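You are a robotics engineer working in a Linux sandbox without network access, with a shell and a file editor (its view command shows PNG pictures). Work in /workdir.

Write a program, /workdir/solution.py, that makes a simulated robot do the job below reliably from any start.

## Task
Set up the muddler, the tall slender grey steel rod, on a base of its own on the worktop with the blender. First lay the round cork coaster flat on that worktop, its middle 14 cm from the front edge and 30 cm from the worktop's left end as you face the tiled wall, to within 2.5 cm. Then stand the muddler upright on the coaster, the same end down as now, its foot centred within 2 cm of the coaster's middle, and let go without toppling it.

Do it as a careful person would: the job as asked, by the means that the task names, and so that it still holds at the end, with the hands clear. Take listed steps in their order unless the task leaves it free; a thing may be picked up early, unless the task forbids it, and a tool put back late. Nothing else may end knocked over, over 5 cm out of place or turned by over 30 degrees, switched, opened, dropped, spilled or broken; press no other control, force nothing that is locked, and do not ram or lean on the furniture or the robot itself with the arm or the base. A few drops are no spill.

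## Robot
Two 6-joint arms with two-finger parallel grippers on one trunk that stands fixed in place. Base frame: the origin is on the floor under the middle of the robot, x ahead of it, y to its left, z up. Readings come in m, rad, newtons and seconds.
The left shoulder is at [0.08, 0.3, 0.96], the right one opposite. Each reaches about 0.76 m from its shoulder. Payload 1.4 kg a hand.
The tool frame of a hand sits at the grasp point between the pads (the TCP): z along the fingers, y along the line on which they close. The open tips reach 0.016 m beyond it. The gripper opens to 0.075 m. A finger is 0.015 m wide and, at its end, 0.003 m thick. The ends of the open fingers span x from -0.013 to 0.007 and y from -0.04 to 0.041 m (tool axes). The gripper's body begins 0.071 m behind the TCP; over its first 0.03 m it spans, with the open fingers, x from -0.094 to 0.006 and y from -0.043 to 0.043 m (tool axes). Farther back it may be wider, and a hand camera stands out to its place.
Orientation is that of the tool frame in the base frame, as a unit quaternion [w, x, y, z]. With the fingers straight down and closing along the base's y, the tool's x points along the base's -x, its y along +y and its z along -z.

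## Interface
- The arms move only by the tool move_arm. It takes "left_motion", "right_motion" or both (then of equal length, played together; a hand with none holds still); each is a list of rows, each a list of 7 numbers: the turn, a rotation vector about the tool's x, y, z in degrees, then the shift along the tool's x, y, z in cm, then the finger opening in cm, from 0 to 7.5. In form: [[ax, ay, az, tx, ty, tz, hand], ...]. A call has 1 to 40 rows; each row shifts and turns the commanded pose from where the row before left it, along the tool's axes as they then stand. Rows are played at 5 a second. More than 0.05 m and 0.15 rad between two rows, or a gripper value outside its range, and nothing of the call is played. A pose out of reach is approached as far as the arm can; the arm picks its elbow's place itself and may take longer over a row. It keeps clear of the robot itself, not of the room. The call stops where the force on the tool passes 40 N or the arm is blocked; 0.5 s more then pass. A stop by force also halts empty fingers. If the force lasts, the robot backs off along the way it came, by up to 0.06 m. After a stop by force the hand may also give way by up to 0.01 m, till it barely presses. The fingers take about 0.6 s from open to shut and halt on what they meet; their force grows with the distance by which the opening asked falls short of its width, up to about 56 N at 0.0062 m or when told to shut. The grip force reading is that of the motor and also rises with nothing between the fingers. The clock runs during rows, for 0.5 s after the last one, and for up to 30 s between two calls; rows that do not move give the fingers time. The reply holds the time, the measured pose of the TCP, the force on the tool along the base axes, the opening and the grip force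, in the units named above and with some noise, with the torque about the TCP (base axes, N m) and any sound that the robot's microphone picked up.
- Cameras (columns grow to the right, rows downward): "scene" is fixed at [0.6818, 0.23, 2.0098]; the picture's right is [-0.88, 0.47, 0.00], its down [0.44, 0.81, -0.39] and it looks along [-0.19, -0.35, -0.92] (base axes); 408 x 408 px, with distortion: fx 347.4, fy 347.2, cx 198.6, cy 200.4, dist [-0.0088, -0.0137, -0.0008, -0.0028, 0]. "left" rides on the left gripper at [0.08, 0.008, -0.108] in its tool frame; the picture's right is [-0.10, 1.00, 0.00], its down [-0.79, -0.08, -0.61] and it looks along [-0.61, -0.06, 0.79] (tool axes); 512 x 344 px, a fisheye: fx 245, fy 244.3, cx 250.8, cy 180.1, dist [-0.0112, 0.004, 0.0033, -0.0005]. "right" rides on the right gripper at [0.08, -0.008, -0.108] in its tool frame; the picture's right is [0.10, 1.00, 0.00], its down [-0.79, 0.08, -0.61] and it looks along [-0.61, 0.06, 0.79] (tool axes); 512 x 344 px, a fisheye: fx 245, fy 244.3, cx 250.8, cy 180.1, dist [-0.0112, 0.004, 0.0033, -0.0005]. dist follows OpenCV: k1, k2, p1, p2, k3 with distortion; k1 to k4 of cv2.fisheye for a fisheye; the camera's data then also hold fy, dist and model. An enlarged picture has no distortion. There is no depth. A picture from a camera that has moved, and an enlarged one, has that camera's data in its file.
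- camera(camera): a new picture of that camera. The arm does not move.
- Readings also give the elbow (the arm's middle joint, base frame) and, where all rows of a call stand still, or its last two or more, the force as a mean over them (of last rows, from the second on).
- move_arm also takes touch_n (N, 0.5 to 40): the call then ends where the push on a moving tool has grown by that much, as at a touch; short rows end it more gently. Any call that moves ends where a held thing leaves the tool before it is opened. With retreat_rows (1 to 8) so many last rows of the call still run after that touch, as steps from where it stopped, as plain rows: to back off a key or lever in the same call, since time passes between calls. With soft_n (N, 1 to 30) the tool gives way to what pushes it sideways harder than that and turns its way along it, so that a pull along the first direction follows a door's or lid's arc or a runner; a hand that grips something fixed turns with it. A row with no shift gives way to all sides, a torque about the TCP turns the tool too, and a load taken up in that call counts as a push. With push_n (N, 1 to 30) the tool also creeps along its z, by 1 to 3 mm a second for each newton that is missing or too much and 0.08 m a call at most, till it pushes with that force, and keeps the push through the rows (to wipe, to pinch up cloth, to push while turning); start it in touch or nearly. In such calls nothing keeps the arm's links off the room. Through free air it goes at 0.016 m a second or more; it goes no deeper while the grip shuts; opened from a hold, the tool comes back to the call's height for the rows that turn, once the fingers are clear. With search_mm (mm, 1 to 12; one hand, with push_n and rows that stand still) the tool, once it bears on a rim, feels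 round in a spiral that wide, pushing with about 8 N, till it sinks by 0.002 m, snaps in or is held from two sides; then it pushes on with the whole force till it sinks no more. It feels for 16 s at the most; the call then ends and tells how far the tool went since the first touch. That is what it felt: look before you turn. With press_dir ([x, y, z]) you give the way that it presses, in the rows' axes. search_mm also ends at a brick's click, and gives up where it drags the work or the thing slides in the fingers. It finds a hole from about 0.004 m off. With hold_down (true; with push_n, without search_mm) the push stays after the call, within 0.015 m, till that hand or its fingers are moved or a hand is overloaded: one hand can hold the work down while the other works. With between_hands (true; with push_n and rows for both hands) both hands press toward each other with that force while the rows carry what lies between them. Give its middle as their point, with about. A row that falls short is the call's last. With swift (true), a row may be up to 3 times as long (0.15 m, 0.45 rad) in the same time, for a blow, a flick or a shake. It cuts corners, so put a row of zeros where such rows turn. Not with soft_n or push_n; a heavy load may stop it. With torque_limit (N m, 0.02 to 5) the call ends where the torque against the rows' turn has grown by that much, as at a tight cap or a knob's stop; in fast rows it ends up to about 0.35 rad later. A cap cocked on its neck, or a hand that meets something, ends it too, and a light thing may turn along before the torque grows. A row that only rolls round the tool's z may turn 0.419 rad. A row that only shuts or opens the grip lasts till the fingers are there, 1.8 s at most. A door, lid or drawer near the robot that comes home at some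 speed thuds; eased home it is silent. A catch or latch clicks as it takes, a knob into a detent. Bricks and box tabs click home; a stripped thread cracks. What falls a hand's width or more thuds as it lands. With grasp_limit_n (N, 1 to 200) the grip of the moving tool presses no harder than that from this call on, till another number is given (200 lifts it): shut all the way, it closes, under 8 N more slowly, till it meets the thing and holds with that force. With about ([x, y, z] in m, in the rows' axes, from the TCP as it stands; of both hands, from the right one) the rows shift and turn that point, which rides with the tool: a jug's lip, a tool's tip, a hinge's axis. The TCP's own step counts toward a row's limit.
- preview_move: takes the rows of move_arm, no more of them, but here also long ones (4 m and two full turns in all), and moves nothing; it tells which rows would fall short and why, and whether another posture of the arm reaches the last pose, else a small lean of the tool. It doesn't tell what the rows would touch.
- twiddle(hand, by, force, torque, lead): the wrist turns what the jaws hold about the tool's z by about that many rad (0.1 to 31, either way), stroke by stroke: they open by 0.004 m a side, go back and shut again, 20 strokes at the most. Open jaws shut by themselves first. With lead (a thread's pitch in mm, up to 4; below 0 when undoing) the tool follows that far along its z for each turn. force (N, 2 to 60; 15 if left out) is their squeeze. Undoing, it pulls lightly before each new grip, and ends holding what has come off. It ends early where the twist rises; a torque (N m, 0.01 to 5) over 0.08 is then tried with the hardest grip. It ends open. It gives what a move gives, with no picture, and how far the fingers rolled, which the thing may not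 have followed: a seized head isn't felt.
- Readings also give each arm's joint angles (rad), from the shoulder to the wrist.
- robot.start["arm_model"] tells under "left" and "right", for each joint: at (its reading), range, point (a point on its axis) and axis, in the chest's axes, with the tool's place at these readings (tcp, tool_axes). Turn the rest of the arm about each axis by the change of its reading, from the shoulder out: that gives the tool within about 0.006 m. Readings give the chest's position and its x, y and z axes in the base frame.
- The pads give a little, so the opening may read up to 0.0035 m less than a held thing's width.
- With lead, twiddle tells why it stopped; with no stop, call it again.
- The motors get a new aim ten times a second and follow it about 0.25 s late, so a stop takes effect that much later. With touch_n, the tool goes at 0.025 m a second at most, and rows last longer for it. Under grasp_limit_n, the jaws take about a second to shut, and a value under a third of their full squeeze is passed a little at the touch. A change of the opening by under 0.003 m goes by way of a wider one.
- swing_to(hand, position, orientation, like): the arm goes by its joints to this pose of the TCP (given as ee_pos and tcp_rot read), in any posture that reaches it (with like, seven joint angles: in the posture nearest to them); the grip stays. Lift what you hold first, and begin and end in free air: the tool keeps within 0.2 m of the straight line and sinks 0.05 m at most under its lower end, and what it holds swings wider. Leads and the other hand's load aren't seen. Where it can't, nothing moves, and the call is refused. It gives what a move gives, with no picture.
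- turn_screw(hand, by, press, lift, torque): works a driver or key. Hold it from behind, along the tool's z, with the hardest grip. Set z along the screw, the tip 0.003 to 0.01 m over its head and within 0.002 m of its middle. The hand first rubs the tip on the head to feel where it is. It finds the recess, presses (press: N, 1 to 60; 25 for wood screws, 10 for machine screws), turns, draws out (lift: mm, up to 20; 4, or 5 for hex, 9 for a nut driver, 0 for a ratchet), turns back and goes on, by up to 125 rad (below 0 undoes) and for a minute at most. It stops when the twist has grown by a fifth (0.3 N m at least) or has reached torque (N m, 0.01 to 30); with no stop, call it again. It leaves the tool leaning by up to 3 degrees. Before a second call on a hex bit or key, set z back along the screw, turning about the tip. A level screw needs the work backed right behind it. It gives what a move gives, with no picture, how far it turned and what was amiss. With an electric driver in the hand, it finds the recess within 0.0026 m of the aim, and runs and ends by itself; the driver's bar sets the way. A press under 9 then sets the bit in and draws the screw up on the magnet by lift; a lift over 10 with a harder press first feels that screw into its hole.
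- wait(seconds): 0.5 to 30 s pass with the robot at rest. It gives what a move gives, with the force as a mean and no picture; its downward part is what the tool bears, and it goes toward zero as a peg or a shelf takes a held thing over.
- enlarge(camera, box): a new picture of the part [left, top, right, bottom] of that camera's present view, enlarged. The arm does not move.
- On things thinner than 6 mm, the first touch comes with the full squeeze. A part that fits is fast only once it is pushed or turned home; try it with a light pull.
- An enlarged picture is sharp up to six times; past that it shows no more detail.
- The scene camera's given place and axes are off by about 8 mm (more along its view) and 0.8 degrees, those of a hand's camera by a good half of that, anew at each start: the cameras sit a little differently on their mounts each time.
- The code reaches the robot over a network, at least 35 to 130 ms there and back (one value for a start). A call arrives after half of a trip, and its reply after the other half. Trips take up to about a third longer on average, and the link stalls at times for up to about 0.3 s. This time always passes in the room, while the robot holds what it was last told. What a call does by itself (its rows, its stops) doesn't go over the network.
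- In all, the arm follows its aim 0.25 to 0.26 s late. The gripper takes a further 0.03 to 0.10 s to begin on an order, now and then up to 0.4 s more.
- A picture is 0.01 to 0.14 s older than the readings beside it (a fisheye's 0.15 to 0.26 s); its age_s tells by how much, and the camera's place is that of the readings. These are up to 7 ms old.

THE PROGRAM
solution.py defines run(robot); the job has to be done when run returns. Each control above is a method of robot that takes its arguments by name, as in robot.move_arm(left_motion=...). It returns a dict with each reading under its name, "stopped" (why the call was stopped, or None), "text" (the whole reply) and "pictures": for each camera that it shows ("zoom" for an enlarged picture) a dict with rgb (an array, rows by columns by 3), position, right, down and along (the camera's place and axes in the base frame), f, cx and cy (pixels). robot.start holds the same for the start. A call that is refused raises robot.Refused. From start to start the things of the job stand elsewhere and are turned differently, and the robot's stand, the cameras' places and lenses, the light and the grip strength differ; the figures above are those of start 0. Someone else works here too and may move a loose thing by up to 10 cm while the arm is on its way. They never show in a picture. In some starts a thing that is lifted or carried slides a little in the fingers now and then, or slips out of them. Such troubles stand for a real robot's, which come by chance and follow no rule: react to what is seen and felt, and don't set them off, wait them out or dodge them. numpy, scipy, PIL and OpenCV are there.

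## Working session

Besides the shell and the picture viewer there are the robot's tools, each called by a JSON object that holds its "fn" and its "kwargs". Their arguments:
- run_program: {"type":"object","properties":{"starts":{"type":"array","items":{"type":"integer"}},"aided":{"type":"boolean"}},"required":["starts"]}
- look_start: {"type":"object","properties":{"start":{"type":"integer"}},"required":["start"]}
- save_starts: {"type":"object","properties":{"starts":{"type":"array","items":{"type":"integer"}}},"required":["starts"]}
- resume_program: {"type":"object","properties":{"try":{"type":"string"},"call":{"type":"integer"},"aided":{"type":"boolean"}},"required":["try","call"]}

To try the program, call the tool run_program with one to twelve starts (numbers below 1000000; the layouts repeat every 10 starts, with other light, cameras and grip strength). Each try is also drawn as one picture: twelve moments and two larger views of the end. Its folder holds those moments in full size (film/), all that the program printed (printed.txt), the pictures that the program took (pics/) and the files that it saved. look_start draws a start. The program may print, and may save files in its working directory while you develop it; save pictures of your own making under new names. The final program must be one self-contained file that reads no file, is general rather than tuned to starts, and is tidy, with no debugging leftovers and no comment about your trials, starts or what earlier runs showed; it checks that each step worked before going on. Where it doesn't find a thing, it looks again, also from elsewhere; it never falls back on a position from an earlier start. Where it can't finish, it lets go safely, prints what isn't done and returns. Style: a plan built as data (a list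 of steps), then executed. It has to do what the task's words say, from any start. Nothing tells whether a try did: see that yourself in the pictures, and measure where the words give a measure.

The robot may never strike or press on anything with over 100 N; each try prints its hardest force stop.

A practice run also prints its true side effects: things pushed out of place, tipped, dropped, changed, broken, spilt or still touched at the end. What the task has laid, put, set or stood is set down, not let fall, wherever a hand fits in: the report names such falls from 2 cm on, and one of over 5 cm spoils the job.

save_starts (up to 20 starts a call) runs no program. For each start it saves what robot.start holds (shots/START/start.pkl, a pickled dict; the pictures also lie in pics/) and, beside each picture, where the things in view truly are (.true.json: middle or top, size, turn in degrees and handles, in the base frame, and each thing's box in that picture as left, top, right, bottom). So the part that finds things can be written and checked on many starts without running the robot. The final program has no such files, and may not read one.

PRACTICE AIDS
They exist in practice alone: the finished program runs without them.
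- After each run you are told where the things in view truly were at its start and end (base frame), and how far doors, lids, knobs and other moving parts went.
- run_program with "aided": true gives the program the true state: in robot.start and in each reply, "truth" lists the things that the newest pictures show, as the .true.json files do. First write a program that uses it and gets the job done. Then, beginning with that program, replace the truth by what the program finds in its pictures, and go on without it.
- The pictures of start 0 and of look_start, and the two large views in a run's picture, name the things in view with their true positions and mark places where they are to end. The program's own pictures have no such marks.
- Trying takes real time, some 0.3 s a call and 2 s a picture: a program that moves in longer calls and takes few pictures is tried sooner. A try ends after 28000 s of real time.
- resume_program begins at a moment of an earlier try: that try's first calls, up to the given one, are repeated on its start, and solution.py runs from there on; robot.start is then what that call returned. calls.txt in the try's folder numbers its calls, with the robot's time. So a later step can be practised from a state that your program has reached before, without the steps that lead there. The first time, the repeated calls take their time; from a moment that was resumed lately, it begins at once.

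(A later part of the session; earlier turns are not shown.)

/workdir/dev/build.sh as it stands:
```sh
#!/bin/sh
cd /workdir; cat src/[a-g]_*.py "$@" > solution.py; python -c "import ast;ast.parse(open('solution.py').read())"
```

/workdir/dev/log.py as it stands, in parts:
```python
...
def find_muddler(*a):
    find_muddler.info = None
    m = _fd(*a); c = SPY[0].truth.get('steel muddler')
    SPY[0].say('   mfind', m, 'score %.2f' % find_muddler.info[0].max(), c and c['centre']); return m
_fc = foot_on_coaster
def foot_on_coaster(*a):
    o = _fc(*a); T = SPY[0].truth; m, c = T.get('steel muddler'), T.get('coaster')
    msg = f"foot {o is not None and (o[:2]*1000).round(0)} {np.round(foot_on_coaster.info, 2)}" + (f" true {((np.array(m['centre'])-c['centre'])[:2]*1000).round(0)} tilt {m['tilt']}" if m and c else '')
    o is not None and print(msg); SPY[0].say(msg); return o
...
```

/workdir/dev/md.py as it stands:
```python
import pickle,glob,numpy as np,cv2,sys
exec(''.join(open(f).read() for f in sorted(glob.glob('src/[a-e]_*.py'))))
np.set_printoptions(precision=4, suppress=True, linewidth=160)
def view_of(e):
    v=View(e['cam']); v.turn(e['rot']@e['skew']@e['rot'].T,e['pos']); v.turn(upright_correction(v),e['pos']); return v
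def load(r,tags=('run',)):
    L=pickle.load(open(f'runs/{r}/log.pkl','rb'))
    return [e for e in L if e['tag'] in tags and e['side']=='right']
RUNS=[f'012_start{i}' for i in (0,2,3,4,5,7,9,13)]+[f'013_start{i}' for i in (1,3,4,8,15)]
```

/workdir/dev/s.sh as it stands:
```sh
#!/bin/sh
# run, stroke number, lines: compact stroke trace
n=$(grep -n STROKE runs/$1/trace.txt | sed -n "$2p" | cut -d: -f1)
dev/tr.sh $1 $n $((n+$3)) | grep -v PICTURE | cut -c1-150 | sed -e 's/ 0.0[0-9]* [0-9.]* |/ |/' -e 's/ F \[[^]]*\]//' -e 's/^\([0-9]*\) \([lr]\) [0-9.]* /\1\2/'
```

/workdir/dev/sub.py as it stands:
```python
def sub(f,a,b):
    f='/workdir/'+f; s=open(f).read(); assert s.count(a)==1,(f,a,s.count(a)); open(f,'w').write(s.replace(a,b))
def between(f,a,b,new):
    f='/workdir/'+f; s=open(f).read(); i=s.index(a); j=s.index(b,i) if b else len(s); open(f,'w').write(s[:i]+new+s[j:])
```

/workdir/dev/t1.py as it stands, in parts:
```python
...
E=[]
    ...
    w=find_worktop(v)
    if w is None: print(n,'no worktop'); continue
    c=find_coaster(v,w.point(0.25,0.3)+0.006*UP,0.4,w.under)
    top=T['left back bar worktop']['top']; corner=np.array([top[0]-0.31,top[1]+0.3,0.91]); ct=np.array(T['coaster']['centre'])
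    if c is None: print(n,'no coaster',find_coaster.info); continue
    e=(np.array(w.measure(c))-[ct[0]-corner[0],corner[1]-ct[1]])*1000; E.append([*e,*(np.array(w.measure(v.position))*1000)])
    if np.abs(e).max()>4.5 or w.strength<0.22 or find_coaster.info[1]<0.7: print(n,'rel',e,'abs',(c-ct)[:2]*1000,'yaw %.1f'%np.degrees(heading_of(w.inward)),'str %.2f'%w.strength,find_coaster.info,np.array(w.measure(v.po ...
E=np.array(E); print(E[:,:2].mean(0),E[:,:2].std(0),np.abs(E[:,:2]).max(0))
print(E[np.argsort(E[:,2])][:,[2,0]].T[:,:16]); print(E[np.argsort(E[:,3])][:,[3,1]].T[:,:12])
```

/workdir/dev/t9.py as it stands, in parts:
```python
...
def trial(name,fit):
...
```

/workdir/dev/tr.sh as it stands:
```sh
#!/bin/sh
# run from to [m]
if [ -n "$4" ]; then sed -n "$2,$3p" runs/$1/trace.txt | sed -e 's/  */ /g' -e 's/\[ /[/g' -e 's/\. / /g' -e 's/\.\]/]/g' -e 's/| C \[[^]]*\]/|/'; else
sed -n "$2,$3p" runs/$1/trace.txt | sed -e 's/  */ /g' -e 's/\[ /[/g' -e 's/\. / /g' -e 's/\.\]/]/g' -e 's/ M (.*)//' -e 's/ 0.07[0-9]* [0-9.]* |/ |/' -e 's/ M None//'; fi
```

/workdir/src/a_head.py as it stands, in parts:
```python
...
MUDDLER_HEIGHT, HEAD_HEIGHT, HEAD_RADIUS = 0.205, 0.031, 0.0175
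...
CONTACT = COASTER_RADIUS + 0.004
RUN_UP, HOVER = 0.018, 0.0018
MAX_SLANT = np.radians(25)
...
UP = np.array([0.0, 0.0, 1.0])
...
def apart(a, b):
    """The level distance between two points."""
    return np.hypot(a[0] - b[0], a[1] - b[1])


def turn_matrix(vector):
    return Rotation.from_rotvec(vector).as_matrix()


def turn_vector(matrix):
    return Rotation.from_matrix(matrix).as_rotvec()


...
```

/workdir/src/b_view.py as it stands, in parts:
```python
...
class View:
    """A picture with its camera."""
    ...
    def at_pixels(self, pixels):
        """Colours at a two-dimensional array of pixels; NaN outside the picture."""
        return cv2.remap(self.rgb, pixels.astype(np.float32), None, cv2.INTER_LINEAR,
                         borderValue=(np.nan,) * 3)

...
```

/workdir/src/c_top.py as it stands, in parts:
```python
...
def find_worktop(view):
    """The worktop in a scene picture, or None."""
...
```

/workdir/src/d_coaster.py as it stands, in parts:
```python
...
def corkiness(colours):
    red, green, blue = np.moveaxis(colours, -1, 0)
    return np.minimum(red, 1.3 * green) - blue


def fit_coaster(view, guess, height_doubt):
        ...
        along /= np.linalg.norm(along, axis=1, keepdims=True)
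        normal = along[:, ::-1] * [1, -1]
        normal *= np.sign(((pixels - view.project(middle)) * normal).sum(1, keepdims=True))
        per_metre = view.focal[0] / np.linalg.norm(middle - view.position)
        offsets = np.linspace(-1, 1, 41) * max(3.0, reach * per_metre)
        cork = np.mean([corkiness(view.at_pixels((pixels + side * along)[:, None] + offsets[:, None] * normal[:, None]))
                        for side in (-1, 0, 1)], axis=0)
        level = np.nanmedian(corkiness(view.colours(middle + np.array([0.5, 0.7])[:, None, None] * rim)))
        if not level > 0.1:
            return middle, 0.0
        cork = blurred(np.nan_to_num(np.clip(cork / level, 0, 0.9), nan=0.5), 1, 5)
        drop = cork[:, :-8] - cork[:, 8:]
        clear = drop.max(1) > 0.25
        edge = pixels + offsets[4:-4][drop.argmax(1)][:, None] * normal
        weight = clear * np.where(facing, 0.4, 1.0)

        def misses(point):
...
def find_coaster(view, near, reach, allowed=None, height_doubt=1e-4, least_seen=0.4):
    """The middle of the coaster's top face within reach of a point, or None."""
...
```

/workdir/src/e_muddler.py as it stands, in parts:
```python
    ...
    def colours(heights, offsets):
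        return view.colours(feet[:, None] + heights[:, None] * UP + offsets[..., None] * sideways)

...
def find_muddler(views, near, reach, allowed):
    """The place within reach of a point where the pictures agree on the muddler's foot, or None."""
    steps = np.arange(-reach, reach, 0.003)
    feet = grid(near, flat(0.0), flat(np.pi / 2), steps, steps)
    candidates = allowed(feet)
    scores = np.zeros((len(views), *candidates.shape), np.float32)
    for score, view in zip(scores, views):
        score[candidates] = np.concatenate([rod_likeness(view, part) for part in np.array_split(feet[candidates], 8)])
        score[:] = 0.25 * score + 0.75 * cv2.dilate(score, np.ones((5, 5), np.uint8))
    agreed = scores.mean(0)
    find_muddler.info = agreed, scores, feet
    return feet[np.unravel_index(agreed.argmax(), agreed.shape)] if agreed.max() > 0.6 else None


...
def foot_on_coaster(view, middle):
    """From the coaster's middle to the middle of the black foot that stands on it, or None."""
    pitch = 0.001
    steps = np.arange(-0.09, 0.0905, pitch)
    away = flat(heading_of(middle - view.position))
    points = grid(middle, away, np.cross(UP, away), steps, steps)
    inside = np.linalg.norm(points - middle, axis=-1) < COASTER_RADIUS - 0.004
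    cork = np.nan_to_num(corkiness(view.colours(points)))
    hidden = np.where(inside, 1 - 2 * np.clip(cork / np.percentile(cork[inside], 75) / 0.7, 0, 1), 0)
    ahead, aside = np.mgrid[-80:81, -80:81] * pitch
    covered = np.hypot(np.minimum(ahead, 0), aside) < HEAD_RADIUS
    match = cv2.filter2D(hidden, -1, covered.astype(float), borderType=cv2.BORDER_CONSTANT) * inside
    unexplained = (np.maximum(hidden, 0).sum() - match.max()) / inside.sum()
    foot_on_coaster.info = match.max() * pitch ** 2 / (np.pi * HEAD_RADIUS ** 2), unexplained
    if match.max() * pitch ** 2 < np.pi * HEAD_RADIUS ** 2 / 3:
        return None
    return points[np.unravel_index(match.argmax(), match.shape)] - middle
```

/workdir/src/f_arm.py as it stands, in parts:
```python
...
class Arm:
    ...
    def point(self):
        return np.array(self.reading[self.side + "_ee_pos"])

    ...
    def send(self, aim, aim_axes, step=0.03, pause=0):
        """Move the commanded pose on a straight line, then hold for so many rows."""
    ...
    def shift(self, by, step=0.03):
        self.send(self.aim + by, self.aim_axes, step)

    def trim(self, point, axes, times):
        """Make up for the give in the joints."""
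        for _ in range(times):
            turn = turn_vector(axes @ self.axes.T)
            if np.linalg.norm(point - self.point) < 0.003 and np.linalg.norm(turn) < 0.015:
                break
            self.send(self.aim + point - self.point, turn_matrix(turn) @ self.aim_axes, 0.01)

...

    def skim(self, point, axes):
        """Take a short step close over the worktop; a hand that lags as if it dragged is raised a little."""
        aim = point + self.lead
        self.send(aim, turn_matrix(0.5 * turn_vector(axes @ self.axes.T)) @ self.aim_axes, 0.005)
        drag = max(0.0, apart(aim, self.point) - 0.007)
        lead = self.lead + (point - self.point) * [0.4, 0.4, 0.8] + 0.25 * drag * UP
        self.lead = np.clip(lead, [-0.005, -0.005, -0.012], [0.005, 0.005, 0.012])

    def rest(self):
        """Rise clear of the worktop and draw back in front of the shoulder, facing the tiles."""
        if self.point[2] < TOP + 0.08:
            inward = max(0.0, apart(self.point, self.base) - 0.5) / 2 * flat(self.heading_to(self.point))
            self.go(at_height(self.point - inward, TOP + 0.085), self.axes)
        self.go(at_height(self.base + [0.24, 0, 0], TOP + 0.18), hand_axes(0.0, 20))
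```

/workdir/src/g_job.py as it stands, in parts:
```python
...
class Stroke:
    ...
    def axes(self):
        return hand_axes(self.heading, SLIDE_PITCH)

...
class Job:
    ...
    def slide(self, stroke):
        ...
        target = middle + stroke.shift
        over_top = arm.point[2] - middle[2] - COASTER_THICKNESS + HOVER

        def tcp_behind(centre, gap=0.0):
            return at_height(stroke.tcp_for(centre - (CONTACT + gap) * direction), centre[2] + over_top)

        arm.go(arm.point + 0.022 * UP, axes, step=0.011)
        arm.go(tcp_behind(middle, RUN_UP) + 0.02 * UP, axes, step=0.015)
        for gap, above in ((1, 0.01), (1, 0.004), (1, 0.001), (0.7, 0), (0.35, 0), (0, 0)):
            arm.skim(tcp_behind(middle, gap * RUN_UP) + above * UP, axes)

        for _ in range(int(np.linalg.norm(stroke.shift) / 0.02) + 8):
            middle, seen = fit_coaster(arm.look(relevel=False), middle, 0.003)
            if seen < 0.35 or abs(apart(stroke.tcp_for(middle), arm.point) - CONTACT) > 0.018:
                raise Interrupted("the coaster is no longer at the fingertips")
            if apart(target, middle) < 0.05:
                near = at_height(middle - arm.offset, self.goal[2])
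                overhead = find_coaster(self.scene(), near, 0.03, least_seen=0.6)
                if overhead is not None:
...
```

```bash
cd /workdir && python - <<'EOF'
exec(open('dev/sub.py').read())
sub('src/d_coaster.py','return np.minimum(red, 1.3 * green) - blue','return np.minimum(red, 1.4 * green) - 1.15 * blue')
sub('src/d_coaster.py','if not level > 0.1:','if not level > 0.06:')
sub('src/a_head.py','RUN_UP, HOVER = 0.018, 0.0018','RUN_UP, HOVER = 0.018, 0.003')
between('src/f_arm.py','    def skim(','    def rest(','''    def skim(self, point, axes):
        """Creep to a point close over the worktop, in short steps that wait till the height is right.

        A hand that lags as if it dragged is raised a little.
        """
        start = self.aim - self.lead
        for stop in np.linspace(start, point, 2 + int(np.linalg.norm(point - start) / 0.007))[1:]:
            for _ in range(3):
                self.send(stop + self.lead, turn_matrix(0.4 * turn_vector(axes @ self.axes.T)) @ self.aim_axes, 0.005)
                if abs(stop[2] - self.point[2]) < 0.0015:
                    break
''')
between('src/f_arm.py','    def skim(','    def rest(','''    def skim(self, point, axes):
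        """Creep to a point close over the worktop, in short steps that wait till the height is right.

        A hand that lags as if it dragged is raised a little.
        """
        start = self.aim - self.lead
        for stop in np.linspace(start, point, 2 + int(np.linalg.norm(point - start) / 0.007))[1:]:
            for _ in range(3):
                aim = stop + self.lead
                self.send(aim, turn_matrix(0.4 * turn_vector(axes @ self.axes.T)) @ self.aim_axes, 0.005)
                drag = max(0.0, apart(aim, self.point) - 0.007)
                lead = self.lead + (stop - self.point) * [0.25, 0.25, 0.8] + 0.25 * drag * UP
                self.lead = np.clip(lead, [-0.005, -0.005, -0.012], [0.005, 0.005, 0.012])
                if abs(stop[2] - self.point[2]) < 0.0015 or drag > 0.002:
                    break

''')
sub('src/g_job.py','''        for gap, above in ((1, 0.01), (1, 0.004), (1, 0.001), (0.7, 0), (0.35, 0), (0, 0)):
            arm.skim(tcp_behind(middle, gap * RUN_UP) + above * UP, axes)
''','''        for gap, above in ((RUN_UP, 0.003), (RUN_UP, 0.0), (0.0, 0.0)):
            arm.skim(tcp_behind(middle, gap) + above * UP, axes)
''')
EOF
grep -n "shift(" src/*; python - <<'EOF'
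import re
s=open('/workdir/dev/t1.py').read()
s=s.replace(",find_coaster.info); continue","); continue").replace(" or w.strength<0.22 or find_coaster.info[1]<0.7","").replace("'str %.2f'%w.strength,find_coaster.info,","")
s=s[:s.index("print(E[np.argsort")]
open('/workdir/dev/t1.py','w').write(s)
EOF
python dev/t1.py; cat > dev/t10.py <<'EOF'
exec(open('dev/t9.py').read())
print('\n'.join(trial('now',fit_coaster)))
EOF
python dev/t10.py
```

```text
src/f_arm.py:60:    def shift(self, by, step=0.03):
3 rel [-2.2  5. ] abs [ 8.1 -8.7] yaw 0.4 [18.3 61.9] 0.3s
4 rel [-0.5  5.2] abs [0.5 2.4] yaw 0.6 [12.5  4.7] 0.3s
37 no coaster
48 rel [1.3 6.6] abs [6.3 7.4] yaw -0.0 [27.4 -0.4] 0.3s
49 no coaster
[-0.6  2.1] [1.9 1.6] [4.3 6.6]
now 244 repeat/jump/z [[0.1, 0.3, 3.6, 25.2], [1.5, 3.4, 6.3, 19.5], [0.4, 1.3, 2.3, 6.1]] seen [0.54 0.62 0.69 0.83] 0.02s bad 5
016_start22:45 [  0. -12.   5.] [-5. -9.  6.] off [-9. -6.  7.] s0.62
016_start23:88 [ 5. -3. -6.] [ 9. -4. -7.] off [ 6. -4. -6.] s0.68
016_start23:92 [ 2. -1. -5.] [19. -6. -9.] off [ 6. -4. -6.] s0.62
016_start23:126 [ 24. -11.  -3.] [ 0. -7.  2.] off [ 6. -7. -0.] s0.71
016_start28:45 [-4. -8.  6.] [-15.  -9.   9.] off [-5. -9.  6.] s0.68
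```

```bash
cd /workdir && python - <<'EOF'
exec(open('dev/sub.py').read())
between('src/f_arm.py','    def shift(','    def trim(','')
sub('src/e_muddler.py','    find_muddler.info = agreed, scores, feet\n','')
between('src/e_muddler.py','    unexplained = (','    return points[np.unravel_index(match','''    unexplained = (np.maximum(hidden, 0).sum() - match.max()) / inside.sum()
    if match.max() * pitch ** 2 < np.pi * HEAD_RADIUS ** 2 / 3 or unexplained > 0.08:
        return None
''')
sub('dev/log.py',"    find_muddler.info = None\n","")
sub('dev/log.py',"'score %.2f' % find_muddler.info[0].max(), ","")
sub('dev/log.py'," {np.round(foot_on_coaster.info, 2)}","")
EOF
python - <<'EOF'
import cv2,numpy as np
cv2.imwrite('/workdir/dev/a.png',np.hstack([cv2.imread(f'/workdir/shots/{n}/pics/000_scene.png') for n in (37,49,48)]))
EOF
dev/build.sh dev/log.py
```

```text
(no output)
```

View /workdir/dev/a.png

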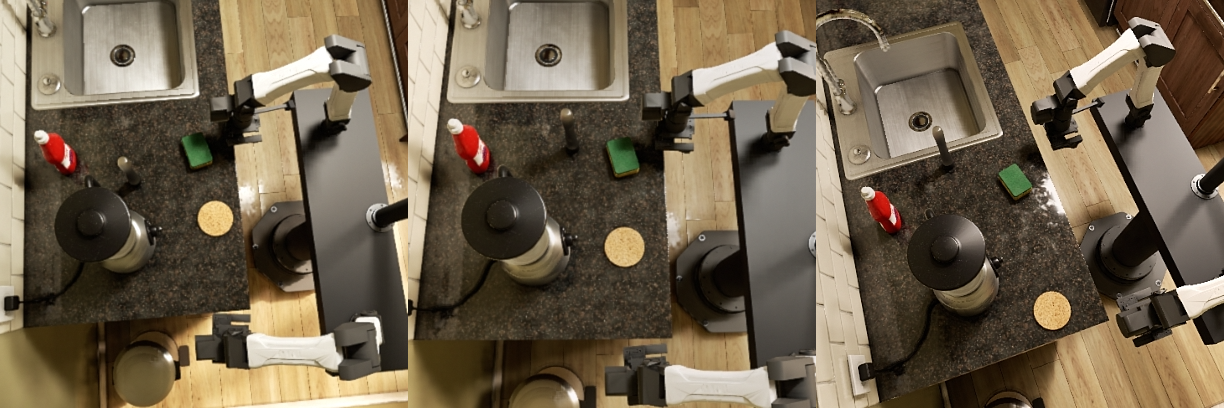

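```bash
cd /workdir && cat > dev/x1.py <<'EOF'
exec(open('dev/md.py').read())
import json
def tr(n): return {t['name']:t for t in json.load(open(f'shots/{n}/pics/000_scene.true.json'))['things']}
_f=fit_coaster
def fit_coaster(v,g,h):
    r=_f(v,g,h); print('   guess',g,'fit',r); return r
for n in (37,49):
    v=View(pickle.load(open(f'shots/{n}/start.pkl','rb'))['pictures']['scene']); w=find_worktop(v); c=np.array(tr(n)['coaster']['centre']); print(n,c,w, v.colours(c[None,None])*255)
    for f in (lambda r,g,b:np.minimum(r,1.3*g)-b, lambda r,g,b:np.minimum(r,1.4*g)-1.15*b):
        corkiness=lambda c:f(*np.moveaxis(c,-1,0))
        print(find_coaster(v,w.point(0.25,0.3)+0.006*UP,0.4,w.under))
EOF
python dev/x1.py
```

```text
37 [ 0.453 -0.029  0.913] Worktop(corner=array([0.3845, 0.231 , 0.91  ]), inward=array([0.9998, 0.0175, 0.    ]), rightward=array([ 0.0175, -0.9998,  0.    ])) [[[230.6875 195.2969 123.0469]]]
   guess [ 0.4637 -0.0276  0.916 ] fit (array([ 0.4637, -0.0266,  0.916 ]), np.float64(0.9305555555555556))
[ 0.4637 -0.0266  0.916 ]
   guess [ 0.4637 -0.0246  0.916 ] fit (array([ 0.4663, -0.0246,  0.916 ]), np.float64(0.375))
None
49 [0.489 0.008 0.913] Worktop(corner=array([0.384, 0.246, 0.91 ]), inward=array([ 1.   , -0.007,  0.   ]), rightward=array([-0.007, -1.   ,  0.   ])) [[[221.3906 187.9062 126.7344]]]
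   guess [0.4919 0.0233 0.916 ] fit (array([0.4928, 0.0231, 0.916 ]), np.float64(0.9861111111111112))
[0.4928 0.0231 0.916 ]
   guess [0.4919 0.0233 0.916 ] fit (array([0.4943, 0.0229, 0.916 ]), np.float64(0.3194444444444444))
None
```

```bash
cd /workdir && python - <<'EOF'
exec(open('dev/sub.py').read())
between('src/d_coaster.py','def corkiness(','def fit_coaster(','''def corkiness(colours, strict=False):
    """How tan a colour is; strict also rules out the cream tiles that the worktop mirrors at a low angle."""
    red, green, blue = np.moveaxis(colours, -1, 0)
    return np.minimum(red, 1.4 * green) - 1.15 * blue if strict else np.minimum(red, 1.3 * green) - blue


''')
between('src/d_coaster.py','        cork = np.mean([','        if not level','''        across = pixels[:, None] + offsets[:, None] * normal[:, None]
        cork = corkiness(np.mean([view.at_pixels(across + side * along[:, None]) for side in (-1, 0, 1)], axis=0),
                         view.fisheye)
        level = np.nanmedian(corkiness(view.colours(middle + np.array([0.5, 0.7])[:, None, None] * rim), view.fisheye))
''')
EOF
python dev/t1.py; python dev/t10.py; dev/build.sh dev/log.py
```

```text
3 rel [-2.   5.7] abs [ 8.3 -9.4] yaw 0.4 [18.3 61.9] 0.4s
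48 rel [1.8 5.9] abs [6.8 8.1] yaw -0.0 [27.4 -0.4] 0.3s
[-0.7  2.3] [1.6 1.6] [4.3 5.9]
now 244 repeat/jump/z [[0.1, 0.3, 3.5, 24.8], [1.5, 3.3, 6.3, 19.3], [0.4, 1.3, 2.3, 6.1]] seen [0.54 0.62 0.69 0.83] 0.02s bad 5
016_start22:45 [  0. -12.   5.] [-5. -9.  6.] off [-8. -6.  7.] s0.62
016_start23:88 [ 5. -3. -6.] [ 9. -4. -7.] off [ 6. -4. -6.] s0.68
016_start23:92 [ 3. -1. -5.] [19. -6. -9.] off [ 6. -4. -6.] s0.64
016_start23:126 [ 24. -11.  -3.] [ 0. -7.  2.] off [ 6. -7. -0.] s0.69
016_start28:45 [-4. -8.  6.] [-15.  -9.   9.] off [-5. -9.  6.] s0.71
```

```bash
cd /workdir && cat > dev/x1.py <<'EOF'
exec(open('dev/md.py').read())
_f=fit_coaster; S=[]
def fit_coaster(v,g,h):
    r=_f(v,g,h); S.append(r[1]); return r
for n in range(60):
    v=View(pickle.load(open(f'shots/{n}/start.pkl','rb'))['pictures']['scene']); w=find_worktop(v)
    find_coaster(v,w.point(0.25,0.3)+0.006*UP,0.4,w.under)
print(np.sort(S)[:12].round(2), np.argsort(S)[:12])
EOF
python dev/x1.py
```

```text
[0.53 0.54 0.65 0.68 0.69 0.78 0.85 0.92 0.96 0.97 0.97 0.99] [23 43 53 33  3 14 13 37 12 49 42 21]
```

{"fn": "run_program", "kwargs": {"starts": [23,27,28,37,48,49], "aided": true}}

```text
start 23: the program ran to its end; ended at 265 s after 277 calls; force stops 0; side effects: none; picture: runs/017_start23/film.png
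truly, at the start (base frame, m): coaster middle [0.377, 0.234, 0.913], turned 180.0 degrees; left back bar worktop top [0.638, -0.023, 0.91], turned -90.0 degrees; steel muddler middle [0.683, -0.154, 1.012], turned 130.0 degrees; sponge middle [0.44, -0.18, 0.926]; blender speed dial middle [0.569, 0.054, 0.995], turned to 0.0 degrees (shut 0.0, open 120.0); blender middle [0.66, 0.07, 0.985], turned -80.0 degrees; blender jug middle [0.664, 0.045, 1.163], turned -80.0 degrees
truly, at the end (base frame, m): coaster middle [0.465, -0.023, 0.913], turned -164.0 degrees; left back bar worktop top [0.638, -0.023, 0.91], turned -90.0 degrees; steel muddler middle [0.467, -0.021, 1.018], turned 154.0 degrees; sponge middle [0.44, -0.18, 0.926]; blender speed dial middle [0.569, 0.054, 0.995], turned to 0.0 degrees (shut 0.0, open 120.0); blender jug middle [0.664, 0.045, 1.163], turned -80.0 degrees; blender middle [0.66, 0.07, 0.985], turned -80.0 degrees
truly, parts that move: blender speed dial turns from 0 (shut) to 120 (open) degrees: 0 at the start, 0 to 0 on the way, 0 at the end; back bar cupboard door turns from 0 (shut) to 94 (open) degrees: 0 at the start, 0 to 0 on the way, 0 at the end
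STROKE left h=15 shift=[  87. -255.]
STROKE left h=-30 shift=[10. 19.]
foot [6. 0.] true [0. 1.] tilt 1
foot [ 6. -0.] true [2. 2.] tilt 0
foot [8. 6.] true [2. 2.] tilt 0
Done: the muddler stands on the coaster.

start 27: the program ran to its end; ended at 605 s after 700 calls; force stops 0; side effects: none; picture: runs/017_start27/film.png
truly, at the start (base frame, m): coaster middle [0.453, -0.029, 0.913], turned -23.0 degrees; left back bar worktop top [0.688, -0.073, 0.91], turned -90.0 degrees; steel muddler middle [0.675, -0.155, 1.012], turned -126.0 degrees; sponge middle [0.49, -0.23, 0.926]; blender speed dial middle [0.619, 0.004, 0.995], turned to 0.0 degrees (shut 0.0, open 120.0); blender middle [0.71, 0.02, 0.985], turned -80.0 degrees
truly, at the end (base frame, m): coaster middle [0.527, -0.068, 0.913], turned -31.0 degrees; left back bar worktop top [0.688, -0.073, 0.91], turned -90.0 degrees; steel muddler middle [0.675, -0.155, 1.012], turned -126.0 degrees; sponge middle [0.49, -0.23, 0.926]; blender speed dial middle [0.619, 0.004, 0.995], turned to 0.0 degrees (shut 0.0, open 120.0)
truly, parts that move: blender speed dial turns from 0 (shut) to 120 (open) degrees: 0 at the start, 0 to 0 on the way, 0 at the end; back bar cupboard door turns from 0 (shut) to 94 (open) degrees: 0 at the start, 0 to 0 on the way, 0 at the end
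STROKE right h=40 shift=[ 67. -41.]
Looking for the coaster again: the coaster has been moved
STROKE right h=35 shift=[  80. -102.]
Looking for the coaster again: the coaster is no longer at the fingertips
STROKE right h=30 shift=[ 49. -93.]
STROKE right h=10 shift=[  8. -62.]
STROKE right h=30 shift=[-19.  33.]
STROKE left h=-30 shift=[-18. -34.]
Looking for the coaster again: the coaster is no longer at the fingertips
STROKE right h=40 shift=[-13.  15.]
STROKE left h=-30 shift=[-26. -45.]
Looking for the coaster again: the coaster is no longer at the fingertips
STROKE left h=-30 shift=[-14. -49.]
STROKE right h=25 shift=[-8. 22.]
Could not lay the coaster at its place: the coaster does not come to its place
Not done: lay the coaster at its place; find the muddler; sight the coaster from both hands; grip the muddler; lift the muddler; carry the muddler to the coaster; set the muddler on the coaster's middle; let go of the muddler; check that the muddler stands; take the hands away

start 28: the program ran to its end; ended at 672 s after 747 calls; force stops 0; side effects: none; picture: runs/017_start28/film.png
truly, at the start (base frame, m): coaster middle [0.565, 0.207, 0.913], turned 100.0 degrees; left back bar worktop top [0.738, -0.023, 0.91], turned -90.0 degrees; steel muddler middle [0.716, -0.307, 1.012], turned 160.0 degrees; sponge middle [0.54, -0.18, 0.926]
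truly, at the end (base frame, m): coaster middle [0.578, -0.008, 0.913], turned 71.0 degrees; left back bar worktop top [0.738, -0.023, 0.91], turned -90.0 degrees; steel muddler middle [0.573, -0.004, 1.018], turned -169.0 degrees; sponge middle [0.54, -0.18, 0.926]
truly, parts that move: blender speed dial turns from 0 (shut) to 120 (open) degrees: 0 at the start, 0 to 0 on the way, 0 at the end; back bar cupboard door turns from 0 (shut) to 94 (open) degrees: 0 at the start, 0 to 0 on the way, 0 at the end; tap spout turns from 0 (shut) to 60 (open) degrees: 0 at the start, 0 to 0 on the way, 0 at the end
STROKE left h=0 shift=[   3. -227.]
Looking for the coaster again: a pose was out of reach
STROKE right h=25 shift=[-19.  41.]
STROKE left h=-25 shift=[-12. -40.]
Looking for the coaster again: the coaster is no longer at the fingertips
STROKE right h=25 shift=[-11.  26.]
STROKE left h=-25 shift=[-15. -34.]
STROKE left h=-20 shift=[ -4. -43.]
STROKE right h=10 shift=[-9. 52.]
STROKE left h=-30 shift=[-12. -35.]
Looking for the coaster again: the coaster is no longer at the fingertips
foot [14.  3.] true [6. 3.] tilt 1
foot [0. 2.] true [-7.  2.] tilt 1
foot [-0.  1.] true [-5.  4.] tilt 0
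foot [-1.  8.] true [-5.  4.] tilt 0
Done: the muddler stands on the coaster.

start 37: the program ran to its end; ended at 177 s after 173 calls; force stops 0; side effects: none; picture: runs/017_start37/film.png
truly, at the start (base frame, m): coaster middle [0.453, -0.029, 0.913], turned -23.0 degrees; left back bar worktop top [0.688, -0.073, 0.91], turned -90.0 degrees; steel muddler middle [0.675, -0.155, 1.012], turned -126.0 degrees; sponge middle [0.49, -0.23, 0.926]; blender speed dial middle [0.619, 0.004, 0.995], turned to 0.0 degrees (shut 0.0, open 120.0); blender middle [0.71, 0.02, 0.985], turned -80.0 degrees
truly, at the end (base frame, m): coaster middle [0.518, -0.065, 0.913], turned -27.0 degrees; left back bar worktop top [0.688, -0.073, 0.91], turned -90.0 degrees; steel muddler middle [0.513, -0.065, 1.018], turned -107.0 degrees; sponge middle [0.49, -0.23, 0.926]; blender speed dial middle [0.619, 0.004, 0.995], turned to 0.0 degrees (shut 0.0, open 120.0)
truly, parts that move: blender speed dial turns from 0 (shut) to 120 (open) degrees: 0 at the start, 0 to 0 on the way, 0 at the end; back bar cupboard door turns from 0 (shut) to 94 (open) degrees: 0 at the start, 0 to 0 on the way, 0 at the end
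STROKE right h=40 shift=[ 67. -40.]
Looking for the coaster again: the coaster has been moved
STROKE right h=40 shift=[ 18. -14.]
foot [22. 10.] true [10.  5.] tilt 5
foot [-1. -2.] true [-13.  -5.] tilt 5
foot [-1. -2.] true [-5.  0.] tilt 0
foot [-2.  2.] true [-5.  0.] tilt 0
Done: the muddler stands on the coaster.

start 48: the program ran to its end; ended at 212 s after 221 calls; force stops 0; side effects: none; picture: runs/017_start48/film.png
truly, at the start (base frame, m): coaster middle [0.565, 0.207, 0.913], turned 100.0 degrees; left back bar worktop top [0.738, -0.023, 0.91], turned -90.0 degrees; steel muddler middle [0.716, -0.307, 1.012], turned 160.0 degrees; sponge middle [0.54, -0.18, 0.926]
truly, at the end (base frame, m): coaster middle [0.573, -0.01, 0.913], turned 96.0 degrees; left back bar worktop top [0.738, -0.023, 0.91], turned -90.0 degrees; steel muddler middle [0.568, -0.009, 1.018], turned -174.0 degrees; sponge middle [0.54, -0.18, 0.926]
truly, parts that move: blender speed dial turns from 0 (shut) to 120 (open) degrees: 0 at the start, 0 to 0 on the way, 0 at the end; back bar cupboard door turns from 0 (shut) to 94 (open) degrees: 0 at the start, 0 to 0 on the way, 0 at the end; tap spout turns from 0 (shut) to 60 (open) degrees: 0 at the start, 0 to 0 on the way, 0 at the end
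STROKE left h=0 shift=[   1. -224.]
foot [10.  2.] true [5. 2.] tilt 1
foot [-2.  1.] true [-5.  1.] tilt 0
foot [-1. -1.] true [-5.  1.] tilt 0
foot [-3.  3.] true [-5.  1.] tilt 0
Done: the muddler stands on the coaster.

start 49: the program ran to its end; ended at 219 s after 230 calls; force stops 0; side effects: none; picture: runs/017_start49/film.png
truly, at the start (base frame, m): coaster middle [0.489, 0.008, 0.913], turned 151.0 degrees; left back bar worktop top [0.688, -0.073, 0.91], turned -90.0 degrees; steel muddler middle [0.623, -0.263, 1.012], turned 103.0 degrees; sponge middle [0.49, -0.23, 0.926]; blender speed dial middle [0.619, 0.004, 0.995], turned to 0.0 degrees (shut 0.0, open 120.0); blender middle [0.71, 0.02, 0.985], turned -80.0 degrees
truly, at the end (base frame, m): coaster middle [0.528, -0.068, 0.913], turned 147.0 degrees; left back bar worktop top [0.688, -0.073, 0.91], turned -90.0 degrees; steel muddler middle [0.522, -0.067, 1.018], turned 126.0 degrees; sponge middle [0.49, -0.23, 0.926]; blender speed dial middle [0.619, 0.004, 0.995], turned to 0.0 degrees (shut 0.0, open 120.0)
truly, parts that move: blender speed dial turns from 0 (shut) to 120 (open) degrees: 0 at the start, 0 to 0 on the way, 0 at the end; back bar cupboard door turns from 0 (shut) to 94 (open) degrees: 0 at the start, 0 to 0 on the way, 0 at the end
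STROKE right h=25 shift=[ 30. -78.]
Looking for the coaster again: the coaster is no longer at the fingertips
STROKE right h=5 shift=[  2. -39.]
foot [12.  5.] true [6. 6.] tilt 1
foot [ 0. -1.] true [-7.  0.] tilt 1
foot [-1. -2.] true [-6.  1.] tilt 0
foot [-2.  4.] true [-6.  1.] tilt 0
Done: the muddler stands on the coaster.
```

```bash
cd /workdir && grep -n "STROKE\|coaster off" runs/017_start27/trace.txt | cut -c1-80; dev/s.sh 017_start27 2 75
```

```text
13:coaster off [-67.  41.] true [-65.  44.]
19:coaster off [-67.  41.] true [-65.  44.]
22:STROKE right h=40 shift=[ 67. -41.]
46:coaster off [-80. 102.] true [-77. 105.]
52:coaster off [-80. 102.] true [-77. 105.]
55:STROKE right h=35 shift=[  80. -102.]
132:coaster off [-49.  93.] true [-46.  96.]
138:coaster off [-49.  93.] true [-46.  96.]
141:STROKE right h=30 shift=[ 49. -93.]
247:coaster off [-8. 62.] true [-5. 64.]
248:STROKE right h=10 shift=[  8. -62.]
329:coaster off [29. -8.] true [31. -7.]
330:STROKE right h=30 shift=[-19.  33.]
391:coaster off [18. 34.] true [21. 35.]
392:STROKE left h=-30 shift=[-18. -34.]
462:coaster off [22. 25.] true [25. 26.]
468:coaster off [22. 25.] true [25. 26.]
471:STROKE right h=40 shift=[-13.  15.]
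575:coaster off [26. 45.] true [29. 46.]
576:STROKE left h=-30 shift=[-26. -45.]
656:coaster off [24. 29.] true [27. 30.]
662:coaster off [24. 29.] true [27. 30.]
665:STROKE left h=-30 shift=[-14. -49.]
724:coaster off [  8. -22.] true [ 10. -20.]
725:STROKE right h=25 shift=[-8. 22.]
STROKE right h=35 shift=[80 -102]
44r[0.4135 -0.0011 1.0081] lag [3 -1 2] | C [0.441, 0.032] 
 fit [0.4231 0.0364 0.9356] seen 1.00 [-18 4 20]
47r[0.4151 0.0275 0.9765] lag [0 -3 -1] | C [0.441, 0.032] 
48r[0.4173 0.0294 0.9785] lag [2 -1 5] | C [0.441, 0.032] 
49r[0.4172 0.0296 0.9753] lag [2 -1 6] | C [0.441, 0.032] 
50r[0.4169 0.0296 0.9712] lag [2 -1 6] | C [0.441, 0.032] 
51r[0.4173 0.0298 0.9668] lag [2 -1 5] | C [0.441, 0.032] 
52r[0.417 0.03 0.9635] lag [2 -1 6] | C [0.441, 0.032] 
53r[0.4169 0.0296 0.9587] lag [2 -1 5] | C [0.441, 0.032] 
54r[0.4172 0.0298 0.9553] lag [2 -1 6] | C [0.441, 0.032] 
55r[0.4166 0.03 0.9518] lag [2 -1 6] | C [0.441, 0.032] 
56r[0.4168 0.0302 0.9476] lag [2 -0 6] | C [0.441, 0.032] 
57r[0.4175 0.0309 0.9456] lag [3 0 8] | C [0.441, 0.032] 
58r[0.419 0.0329 0.9455] lag [4 2 12] | C [0.443, 0.033] 
59r[0.4206 0.034 0.9453] lag [6 3 16] | C [0.444, 0.035] 
 fit [0.4243 0.0396 0.9357] seen 0.93 [-20 5 20]
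62r[0.421 0.0332 0.9687] lag [0 -1 1] | C [0.444, 0.035] 
63r[0.3726 0.0886 0.9639] lag [1 -2 2] | C [0.444, 0.035] 
64r[0.3736 0.0897 0.9631] lag [2 -1 6] | C [0.444, 0.035] 
65r[0.3728 0.0902 0.9579] lag [2 -0 6] | C [0.444, 0.035] 
66r[0.373 0.0906 0.9516] lag [2 -0 7] | C [0.444, 0.035] 
67r[0.3727 0.0907 0.9452] lag [2 0 7] | C [0.444, 0.035] 
68r[0.3722 0.0903 0.9424] lag [2 -0 7] | C [0.444, 0.035] 
69r[0.3735 0.0879 0.9405] lag [-0 2 5] | C [0.444, 0.035] 
70r[0.3737 0.0877 0.9407] lag [-0 2 4] | C [0.444, 0.035] 
71r[0.3736 0.0877 0.9408] lag [-1 3 2] | C [0.444, 0.035] 
72r[0.3752 0.0863 0.9409] lag [-3 7 1] | C [0.444, 0.035] 
73r[0.3824 0.0795 0.9409] lag [-1 6 -0] | C [0.444, 0.035] 
 fit [0.427 0.0406 0.9363] seen 0.89 [-17 6 20]
76r[0.3846 0.0771 0.941 ] lag [-3 7 -0] | C [0.444, 0.035] 
77r[0.3883 0.0724 0.941 ] lag [-3 7 -1] | C [0.444, 0.035] 
78r[0.3948 0.0662 0.9409] lag [-1 5 -3] | C [0.449, 0.031] 
79r[0.3953 0.0652 0.9413] lag [-1 4 -4] | C [0.449, 0.031] 
80r[0.3985 0.0611 0.9411] lag [-1 4 -6] | C [0.454, 0.028] 
81r[0.398 0.06 0.941] lag [-2 3 -7] | C [0.454, 0.028] 
82r[0.3984 0.0591 0.941 ] lag [-1 1 -9] | C [0.455, 0.027] 
 fit [0.4398 0.0323 0.9364] seen 0.86 [-15 5 20]
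85r[0.4029 0.0564 0.9432] lag [-1 1 -7] | C [0.458, 0.025] 
86r[0.4071 0.0537 0.9436] lag [-2 -0 -6] | C [0.462, 0.024] 
87r[0.4117 0.0516 0.9453] lag [-2 -1 -4] | C [0.466, 0.022] 
88r[0.412 0.0518 0.9454] lag [-2 -2 -2] | C [0.466, 0.022] 
89r[0.4127 0.0535 0.9463] lag [-1 -1 1] | C [0.466, 0.022] 
 fit [0.4488 0.0261 0.9364] seen 0.85 [-17 4 20]
92r[0.4167 0.0496 0.946 ] lag [-2 -2 2] | C [0.466, 0.021] 
93r[0.4179 0.0507 0.9462] lag [-1 -1 4] | C [0.466, 0.022] 
94r[0.4183 0.0512 0.9461] lag [-1 -1 5] | C [0.466, 0.022] 
95r[0.4228 0.0518 0.9455] lag [-1 2 7] | C [0.468, 0.022] 
96r[0.4231 0.0515 0.9456] lag [-1 2 9] | C [0.468, 0.022] 
97r[0.4232 0.0516 0.9452] lag [-0 3 11] | C [0.468, 0.022] 
 fit [0.4504 0.0258 0.9359] seen 0.89 [-18 4 20]
100r[0.4247 0.0516 0.9455] lag [-1 4 14] | C [0.469, 0.022] 
101r[0.4253 0.0523 0.9451] lag [0 5 15] | C [0.469, 0.023] 
102r[0.4255 0.0523 0.945 ] lag [1 6 15] | C [0.469, 0.023] 
 fit [0.4522 0.0266 0.9356] seen 0.88 [-18 4 20]
105r[0.4268 0.053 0.9452] lag [-0 6 15] | C [0.471, 0.023] 
106r[0.4271 0.0529 0.9456] lag [0 7 15] | C [0.471, 0.023] 
107r[0.4272 0.0529 0.9454] lag [0 8 15] | C [0.471, 0.023] 
 fit [0.4537 0.0269 0.9357] seen 0.85 [-17 4 20]
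110r[0.4281 0.0527 0.9449] lag [-1 7 15] | C [0.471, 0.023] 
111r[0.4281 0.0527 0.9449] lag [-1 7 15] | C [0.471, 0.023] 
112r[0.4294 0.052 0.9451] lag [0 6 15] | C [0.472, 0.023] 
 fit [0.4553 0.0267 0.9357] seen 0.89 [-17 4 20]
115l[0.2996 0.3009 1.0917] lag [-0 1 2] | C [0.472, 0.023] 
116r[0.4252 0.0478 0.984 ] lag [-1 -1 -11] | C [0.472, 0.023] 
117r[0.301 -0.2999 1.0936] lag [1 0 4] | C [0.472, 0.023] 
```

```bash
cd /workdir && ls runs | head -40 | tr '\n' ' '; for i in 1 2 3 4 5 6; do echo "--- e$i"; grep -v "^\s*$" dev/e$i.py | cut -c1-170 | head -32; done
```

```text
002_start1 003_start0 004_start0 005_start1 006_start2 006_start3 007_start3 008_start1 008_start2 009_start1 009_start3 009_start4 012_start0 012_start1 012_start13 012_start15 012_start2 012_start3 012_start4 012_start5 012_start6 012_start7 012_start8 012_start9 013_start1 013_start15 013_start3 013_start4 013_start8 014_start1 014_start4 014_start5 015_start1 015_start4 015_start5 016_start20 016_start22 016_start23 016_start25 016_start26 --- e1
def run(robot):
    T=truth(robot.start)
    L,R=Arm(robot,'left'),Arm(robot,'right')
    c=np.array(T['coaster']['centre']); w=np.array(T['left back bar worktop']['top']); m=np.array(T['steel muddler']['centre'])
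    goal=np.array([w[0]-0.17,w[1],0.916])
    L.go(L.pos+[0,0,0.11])
    L.grip=0
    Q=hand_rot(L.heading(c),np.radians(60))
    L.go(c+[-0.01,0,0.09],Q); L.go(c+[-0.01,0,0.09],Q)
    robot.camera(camera='left')
    L.go(c+[-0.01,0,0.04],Q)
    L.go(c+[-0.01,0,0.0],Q,step=0.003,touch_n=3)
    print(L.r['text'])
    robot.camera(camera='left')
    L.still(4,push_n=4); L.say()
    p0=L.pos
    for k in (1,2,3):
        p=p0+(goal-c)*k/3; p[2]=L.pos[2]
        L.go(p,hand_rot(L.heading(p),np.radians(60)),step=0.008,push_n=4)
        r=robot.camera(camera='scene'); print(truth(r).get('coaster'))
    robot.camera(camera='left')
    L.go(L.pos+[0,0,0.06])
    L.go([0.3,0.25,1.05],hand_rot(0,np.radians(60)))
    R.go(R.pos+[0,0,0.11])
    h=R.heading(m); d=np.array([np.cos(h),np.sin(h),0])
    for back,pitch,z in ((0.25,45,1.06),(0.15,45,1.06),(0.08,45,1.06),(0.08,30,1.06),(0.15,30,1.06),(0.15,15,1.08)):
        p=m-d*back; p[2]=z
        R.go(p,hand_rot(h,np.radians(pitch)));R.go(p,hand_rot(h,np.radians(pitch)))
        R.r=robot.wait(seconds=0.5)
        robot.camera(camera='right')
--- e2
def mud(r):
    t=truth(r).get('steel muddler'); c=truth(r).get('coaster')
    print('   TRUTH',t and (t['centre'],t['tilt'],t['foot_top_z']),c and c['centre'])
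def skew(robot,A):
    c=robot.camera(camera=A.side)['pictures'][A.side]
    E,sd=level(c); C=A.rot.T@E@A.rot
    print('  skew',A.side,np.degrees(Rot.from_matrix(C).as_rotvec()).round(2),sd.round(2)); return C
def run(robot):
    T=truth(robot.start)
    L,R=Arm(robot,'left'),Arm(robot,'right')
    c=np.array(T['coaster']['centre']); w=np.array(T['left back bar worktop']['top']); m=np.array(T['steel muddler']['centre'])
    goal=np.array([w[0]-0.17,w[1],0.916])
    for A in (L,R):
        if A.pos[2]<0.99: A.go([*A.pos[:2],0.995])
        A.go([0.33,A.base[1],1.09],hand_rot(0,np.radians(20)))
    CL,CR=skew(robot,L),skew(robot,R)
    L.grip=0
    P=np.radians(57)
    for it in range(3):
        c=np.array(truth(robot.camera(camera='scene'))['coaster']['centre'])
        if np.linalg.norm((goal-c)[:2])<0.01: break
        A,C=(L,CL) if it==0 else (R,CR)
        A.grip=0
        h=A.heading(c); d=np.array([np.cos(h),np.sin(h),0])
        A.go(c-0.02*d+[0,0,0.06],hand_rot(h,P)@C.T); 
        c=np.array(truth(robot.camera(camera='scene'))['coaster']['centre'])
        A.go(c-0.02*d+[0,0,0.04],hand_rot(h,P)@C.T)
        down=lambda: [float(a) for a in A.rot.T@[0,0,-1]]
        A.still(10,push_n=4,press_dir=down()); A.say(); mud(A.r)
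        A.still(4,push_n=4,press_dir=down()); A.say(); mud(A.r)
        p=A.pos+(goal-c)*[1,1,0]
        v=p[:2]-A.base; n=np.linalg.norm(v)
--- e3
LOG=[]
def shot(robot,tag,cam,A=None,box=None):
    r=robot.camera(camera=cam) if box is None else robot.enlarge(camera=cam,box=box)
    c=r['pictures'][cam if box is None else 'zoom']
    KNOWN.update(truth(r))
    LOG.append(dict(tag=tag,cam=c,truth=dict(KNOWN),side=cam,pos=A and A.pos,rot=A and A.read_rot,skew=A and A.skew,grip=A and A.get('opening')))
    return c
KNOWN={}
def where(n): return np.array(KNOWN[n]['centre'])
def skew(robot,A,tag):
    c=shot(robot,tag,A.side,A)
    E,sd=level(turned(c,A.rot@A.read_rot.T,A.pos)); A.skew=A.read_rot.T@E@A.rot
    print('  skew',tag,np.degrees(rv(A.skew)).round(2),sd.round(2))
def rest(A): A.go(np.array([0.30,A.base[1],1.09]),hand_rot(0,np.radians(20)))
def run(robot):
    try: job(robot)
    finally: pickle.dump(LOG,open('log.pkl','wb'))
def job(robot):
    KNOWN.update(truth(robot.start))
    L,R=Arm(robot,'left'),Arm(robot,'right')
    for A in (L,R):
        if A.pos[2]<0.99: A.go(np.array([*A.pos[:2],0.995]),A.rot)
        rest(A); skew(robot,A,'rest_'+A.side)
    sc=shot(robot,'scene0','scene')
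    w=np.array(KNOWN['left back bar worktop']['top']); goal=np.array([w[0]-0.17,w[1],0.913])
    for x0,x1 in ((0.26,0.56),(0.54,0.84)):
        for y0,y1 in ((-0.40,0.02),(0.0,0.42)):
            px=project(sc,np.array([[x,y,TOP] for x in (x0,x1) for y in (y0,y1)]))
            lo,hi=np.clip(px.min(0),0,408),np.clip(px.max(0),0,408)
            shot(robot,'tile','scene',box=[int(a) for a in (*lo,*hi)])
    for it in range(4):
        if it: shot(robot,'scene','scene')
--- e4
def run(robot):
    KNOWN.update(truth(robot.start))
    L,R=Arm(robot,'left'),Arm(robot,'right')
    for A in (L,R):
        if A.pos[2]<0.99: A.go(np.array([*A.pos[:2],0.995]),A.rot)
        rest(A); skew(robot,A,'rest_'+A.side)
    shot(robot,'scene0','scene')
    A=L
    now=lambda: np.array(truth(A.r)['coaster']['centre'])
    first=True
    for grip,pitch,roll,depth,step in ((0,57,0,0.018,0.008),(0,57,0,0.018,0.002),(0,57,0,0.008,0.004),(0,70,0,0.018,0.004),(0,85,0,0.018,0.004),(3,57,0,0.018,0.004),(3,65
        c=now(); A.grip=grip
        p=c+[-0.012,0.022,0.018]
        Q=A.facing(p,pitch); Q=rm(A.out(p)*np.radians(roll))@Q
        if roll: p=p+[0,0.015*np.sign(roll),0.006]
        A.go(p+UP*0.03,Q); A.go(p-UP*depth,Q,step=0.008)
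        if first:
            R.go(np.array([0.34,-0.05,1.02]),hand_rot(np.radians(62),np.radians(50))); r=shot(robot,'side','right',R)
            first=False
        p0,c0=A.pos,now()
        sgn=1
        A.command(A.aim[0]+[0.005,-0.045,0],A.aim[1],step); A.say()
        print('RESULT',grip,pitch,roll,depth,step,'hand',((A.pos-p0)*1000).round(0),'coaster',((now()-c0)*1000).round(0),A.get('contact_force'))
        A.command(A.pos,A.read_rot,0.01); A.go(A.pos+UP*0.04,Q)
        if now()[1]<0.06: break
    A.grip=7.5; A.go(np.array([0.36,0.10,0.99]),A.facing(np.array([0.36,0.10,0.99]),55))
    r=shot(robot,'side','right',R)
    px=project(r,A.pos); print(px)
    shot(robot,'tip','right',R,box=[int(a) for a in (*np.clip(px-55,0,344),*np.clip(px+55,0,(512,344)))])
--- e5
def run(robot):
    KNOWN.update(truth(robot.start))
    L,R=Arm(robot,'left'),Arm(robot,'right')
    for A in (L,):
        if A.pos[2]<0.99: A.go(np.array([*A.pos[:2],0.995]),A.rot)
        rest(A); skew(robot,A,'rest_'+A.side)
    shot(robot,'scene0','scene')
    w=np.array(KNOWN['left back bar worktop']['top']); goal=np.array([w[0]-0.17,w[1],0.913])
    A=L
    now=lambda: np.array(truth(A.r)['coaster']['centre'])
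    for pitch,pn in ((57,0),(57,4),(75,0),(80,0)):
        c=now(); A.grip=0
        p=c+[-0.012,0.015,0.018]
        Q=A.facing(p,pitch)
        A.go(p+UP*0.03,Q); A.go(p-UP*(0.018 if not pn else 0),Q,step=0.008)
        if pn:
            dn=[float(a) for a in A.read_rot.T@-UP]
            A.r=robot.move_arm(left_motion=[[0,0,0,0,0,0,0]]*8,push_n=pn,press_dir=dn); A.say()
        p0,c0=A.pos,now()
        if pn:
            A.r=robot.move_arm(left_motion=[[0,0,0,*map(float,A.aim[1].T@[0.1,-0.6,0]),0]]*6,push_n=pn,press_dir=dn); A.aim=(A.aim[0]+[0.006,-0.036,-0.015],A.aim[1])
        else: A.command(A.aim[0]+[0.005,-0.035,0],A.aim[1],0.006)
        A.say()
        print('RESULT',pitch,pn,'hand',((A.pos-p0)*1000).round(0),'coaster',((now()-c0)*1000).round(0),A.get('contact_force'))
        A.command(A.pos,A.read_rot,0.01); A.go(A.pos+UP*0.04,Q)
        A.aim=(A.pos,A.read_rot)
    c=now(); A.grip=7.5
    h=np.radians(-50); d=np.array([np.cos(h),np.sin(h),0]); Q=hand_rot(h,np.radians(55))
    way=(goal-c)/np.linalg.norm(goal-c)
    p=c-d*0.042-way*0.015+UP*0.014
    A.go(p+UP*0.04,Q,trims=1); shot(robot,'hover','left',A)
    for k in range(6): A.command(p+UP*(0.015-0.005*k),Q@A.skew.T,0.006); A.say()
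--- e6
def flat(h): return np.array([np.cos(h),np.sin(h),0])
def stretch(A,p,R):
    W=p-0.044*R[:,0]-0.167*R[:,2]; o=A.out(W); z=R[:,2]
    d=o*(z@o)+UP*z[2]; d/=np.linalg.norm(d)
    return np.linalg.norm(W-0.0737*d-(A.base+0.02*o+UP*0.96))
def feel(A,floor):
    stalls=0; moved=False
    while A.aim[0][2]>floor:
        z=A.pos[2]; A.command(A.aim[0]-UP*0.004,A.aim[1]); A.say()
        if z-A.pos[2]>0.0015: moved=True; stalls=0
        else:
            stalls+=1
            if stalls==1: z1=A.pos[2]
            if stalls>=(2 if moved else 4): return z1
def skim(A,pts,R):
    Q=R@A.skew.T; lead=A.aim[0]-A.pos
    zs=[];fs=[]
    for p in pts:
        A.command(p+lead,rm(0.5*rv(Q@A.read_rot.T))@A.aim[1],0.005); A.say(p,R)
        lead=np.clip(lead+(p-A.pos)*[0.6,0.6,0.8],[-0.02,-0.02,-0.008],0.02)
        zs.append(round((A.pos[2]-p[2])*1000,1)); fs.append(A.get('contact_force')[2])
    print('RESULT z',np.array(zs),'\nRESULT Fz',np.array(fs))
def line(a,b,s):
    n=int(np.ceil(np.linalg.norm(b-a)/s)); return [a+(b-a)*(i+1)/n for i in range(n)]
def stroke(robot,A,shift,h,side,pitch=50):
    now=lambda: np.array(truth(A.r).get('coaster',KNOWN['coaster'])['centre'])
    d=flat(h); R=hand_rot(h,np.radians(pitch)); A.grip=7.5
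    c=now(); goal=c+shift
    A.go(c-d*0.02+UP*0.08,R); skew(robot,A,'hover')
    c=now(); A.go(c-d*0.006+UP*0.04,R,trims=1)
    top=feel(A,0.90); print('RESULT top',top)
    shot(robot,'touch',A.side,A)
```

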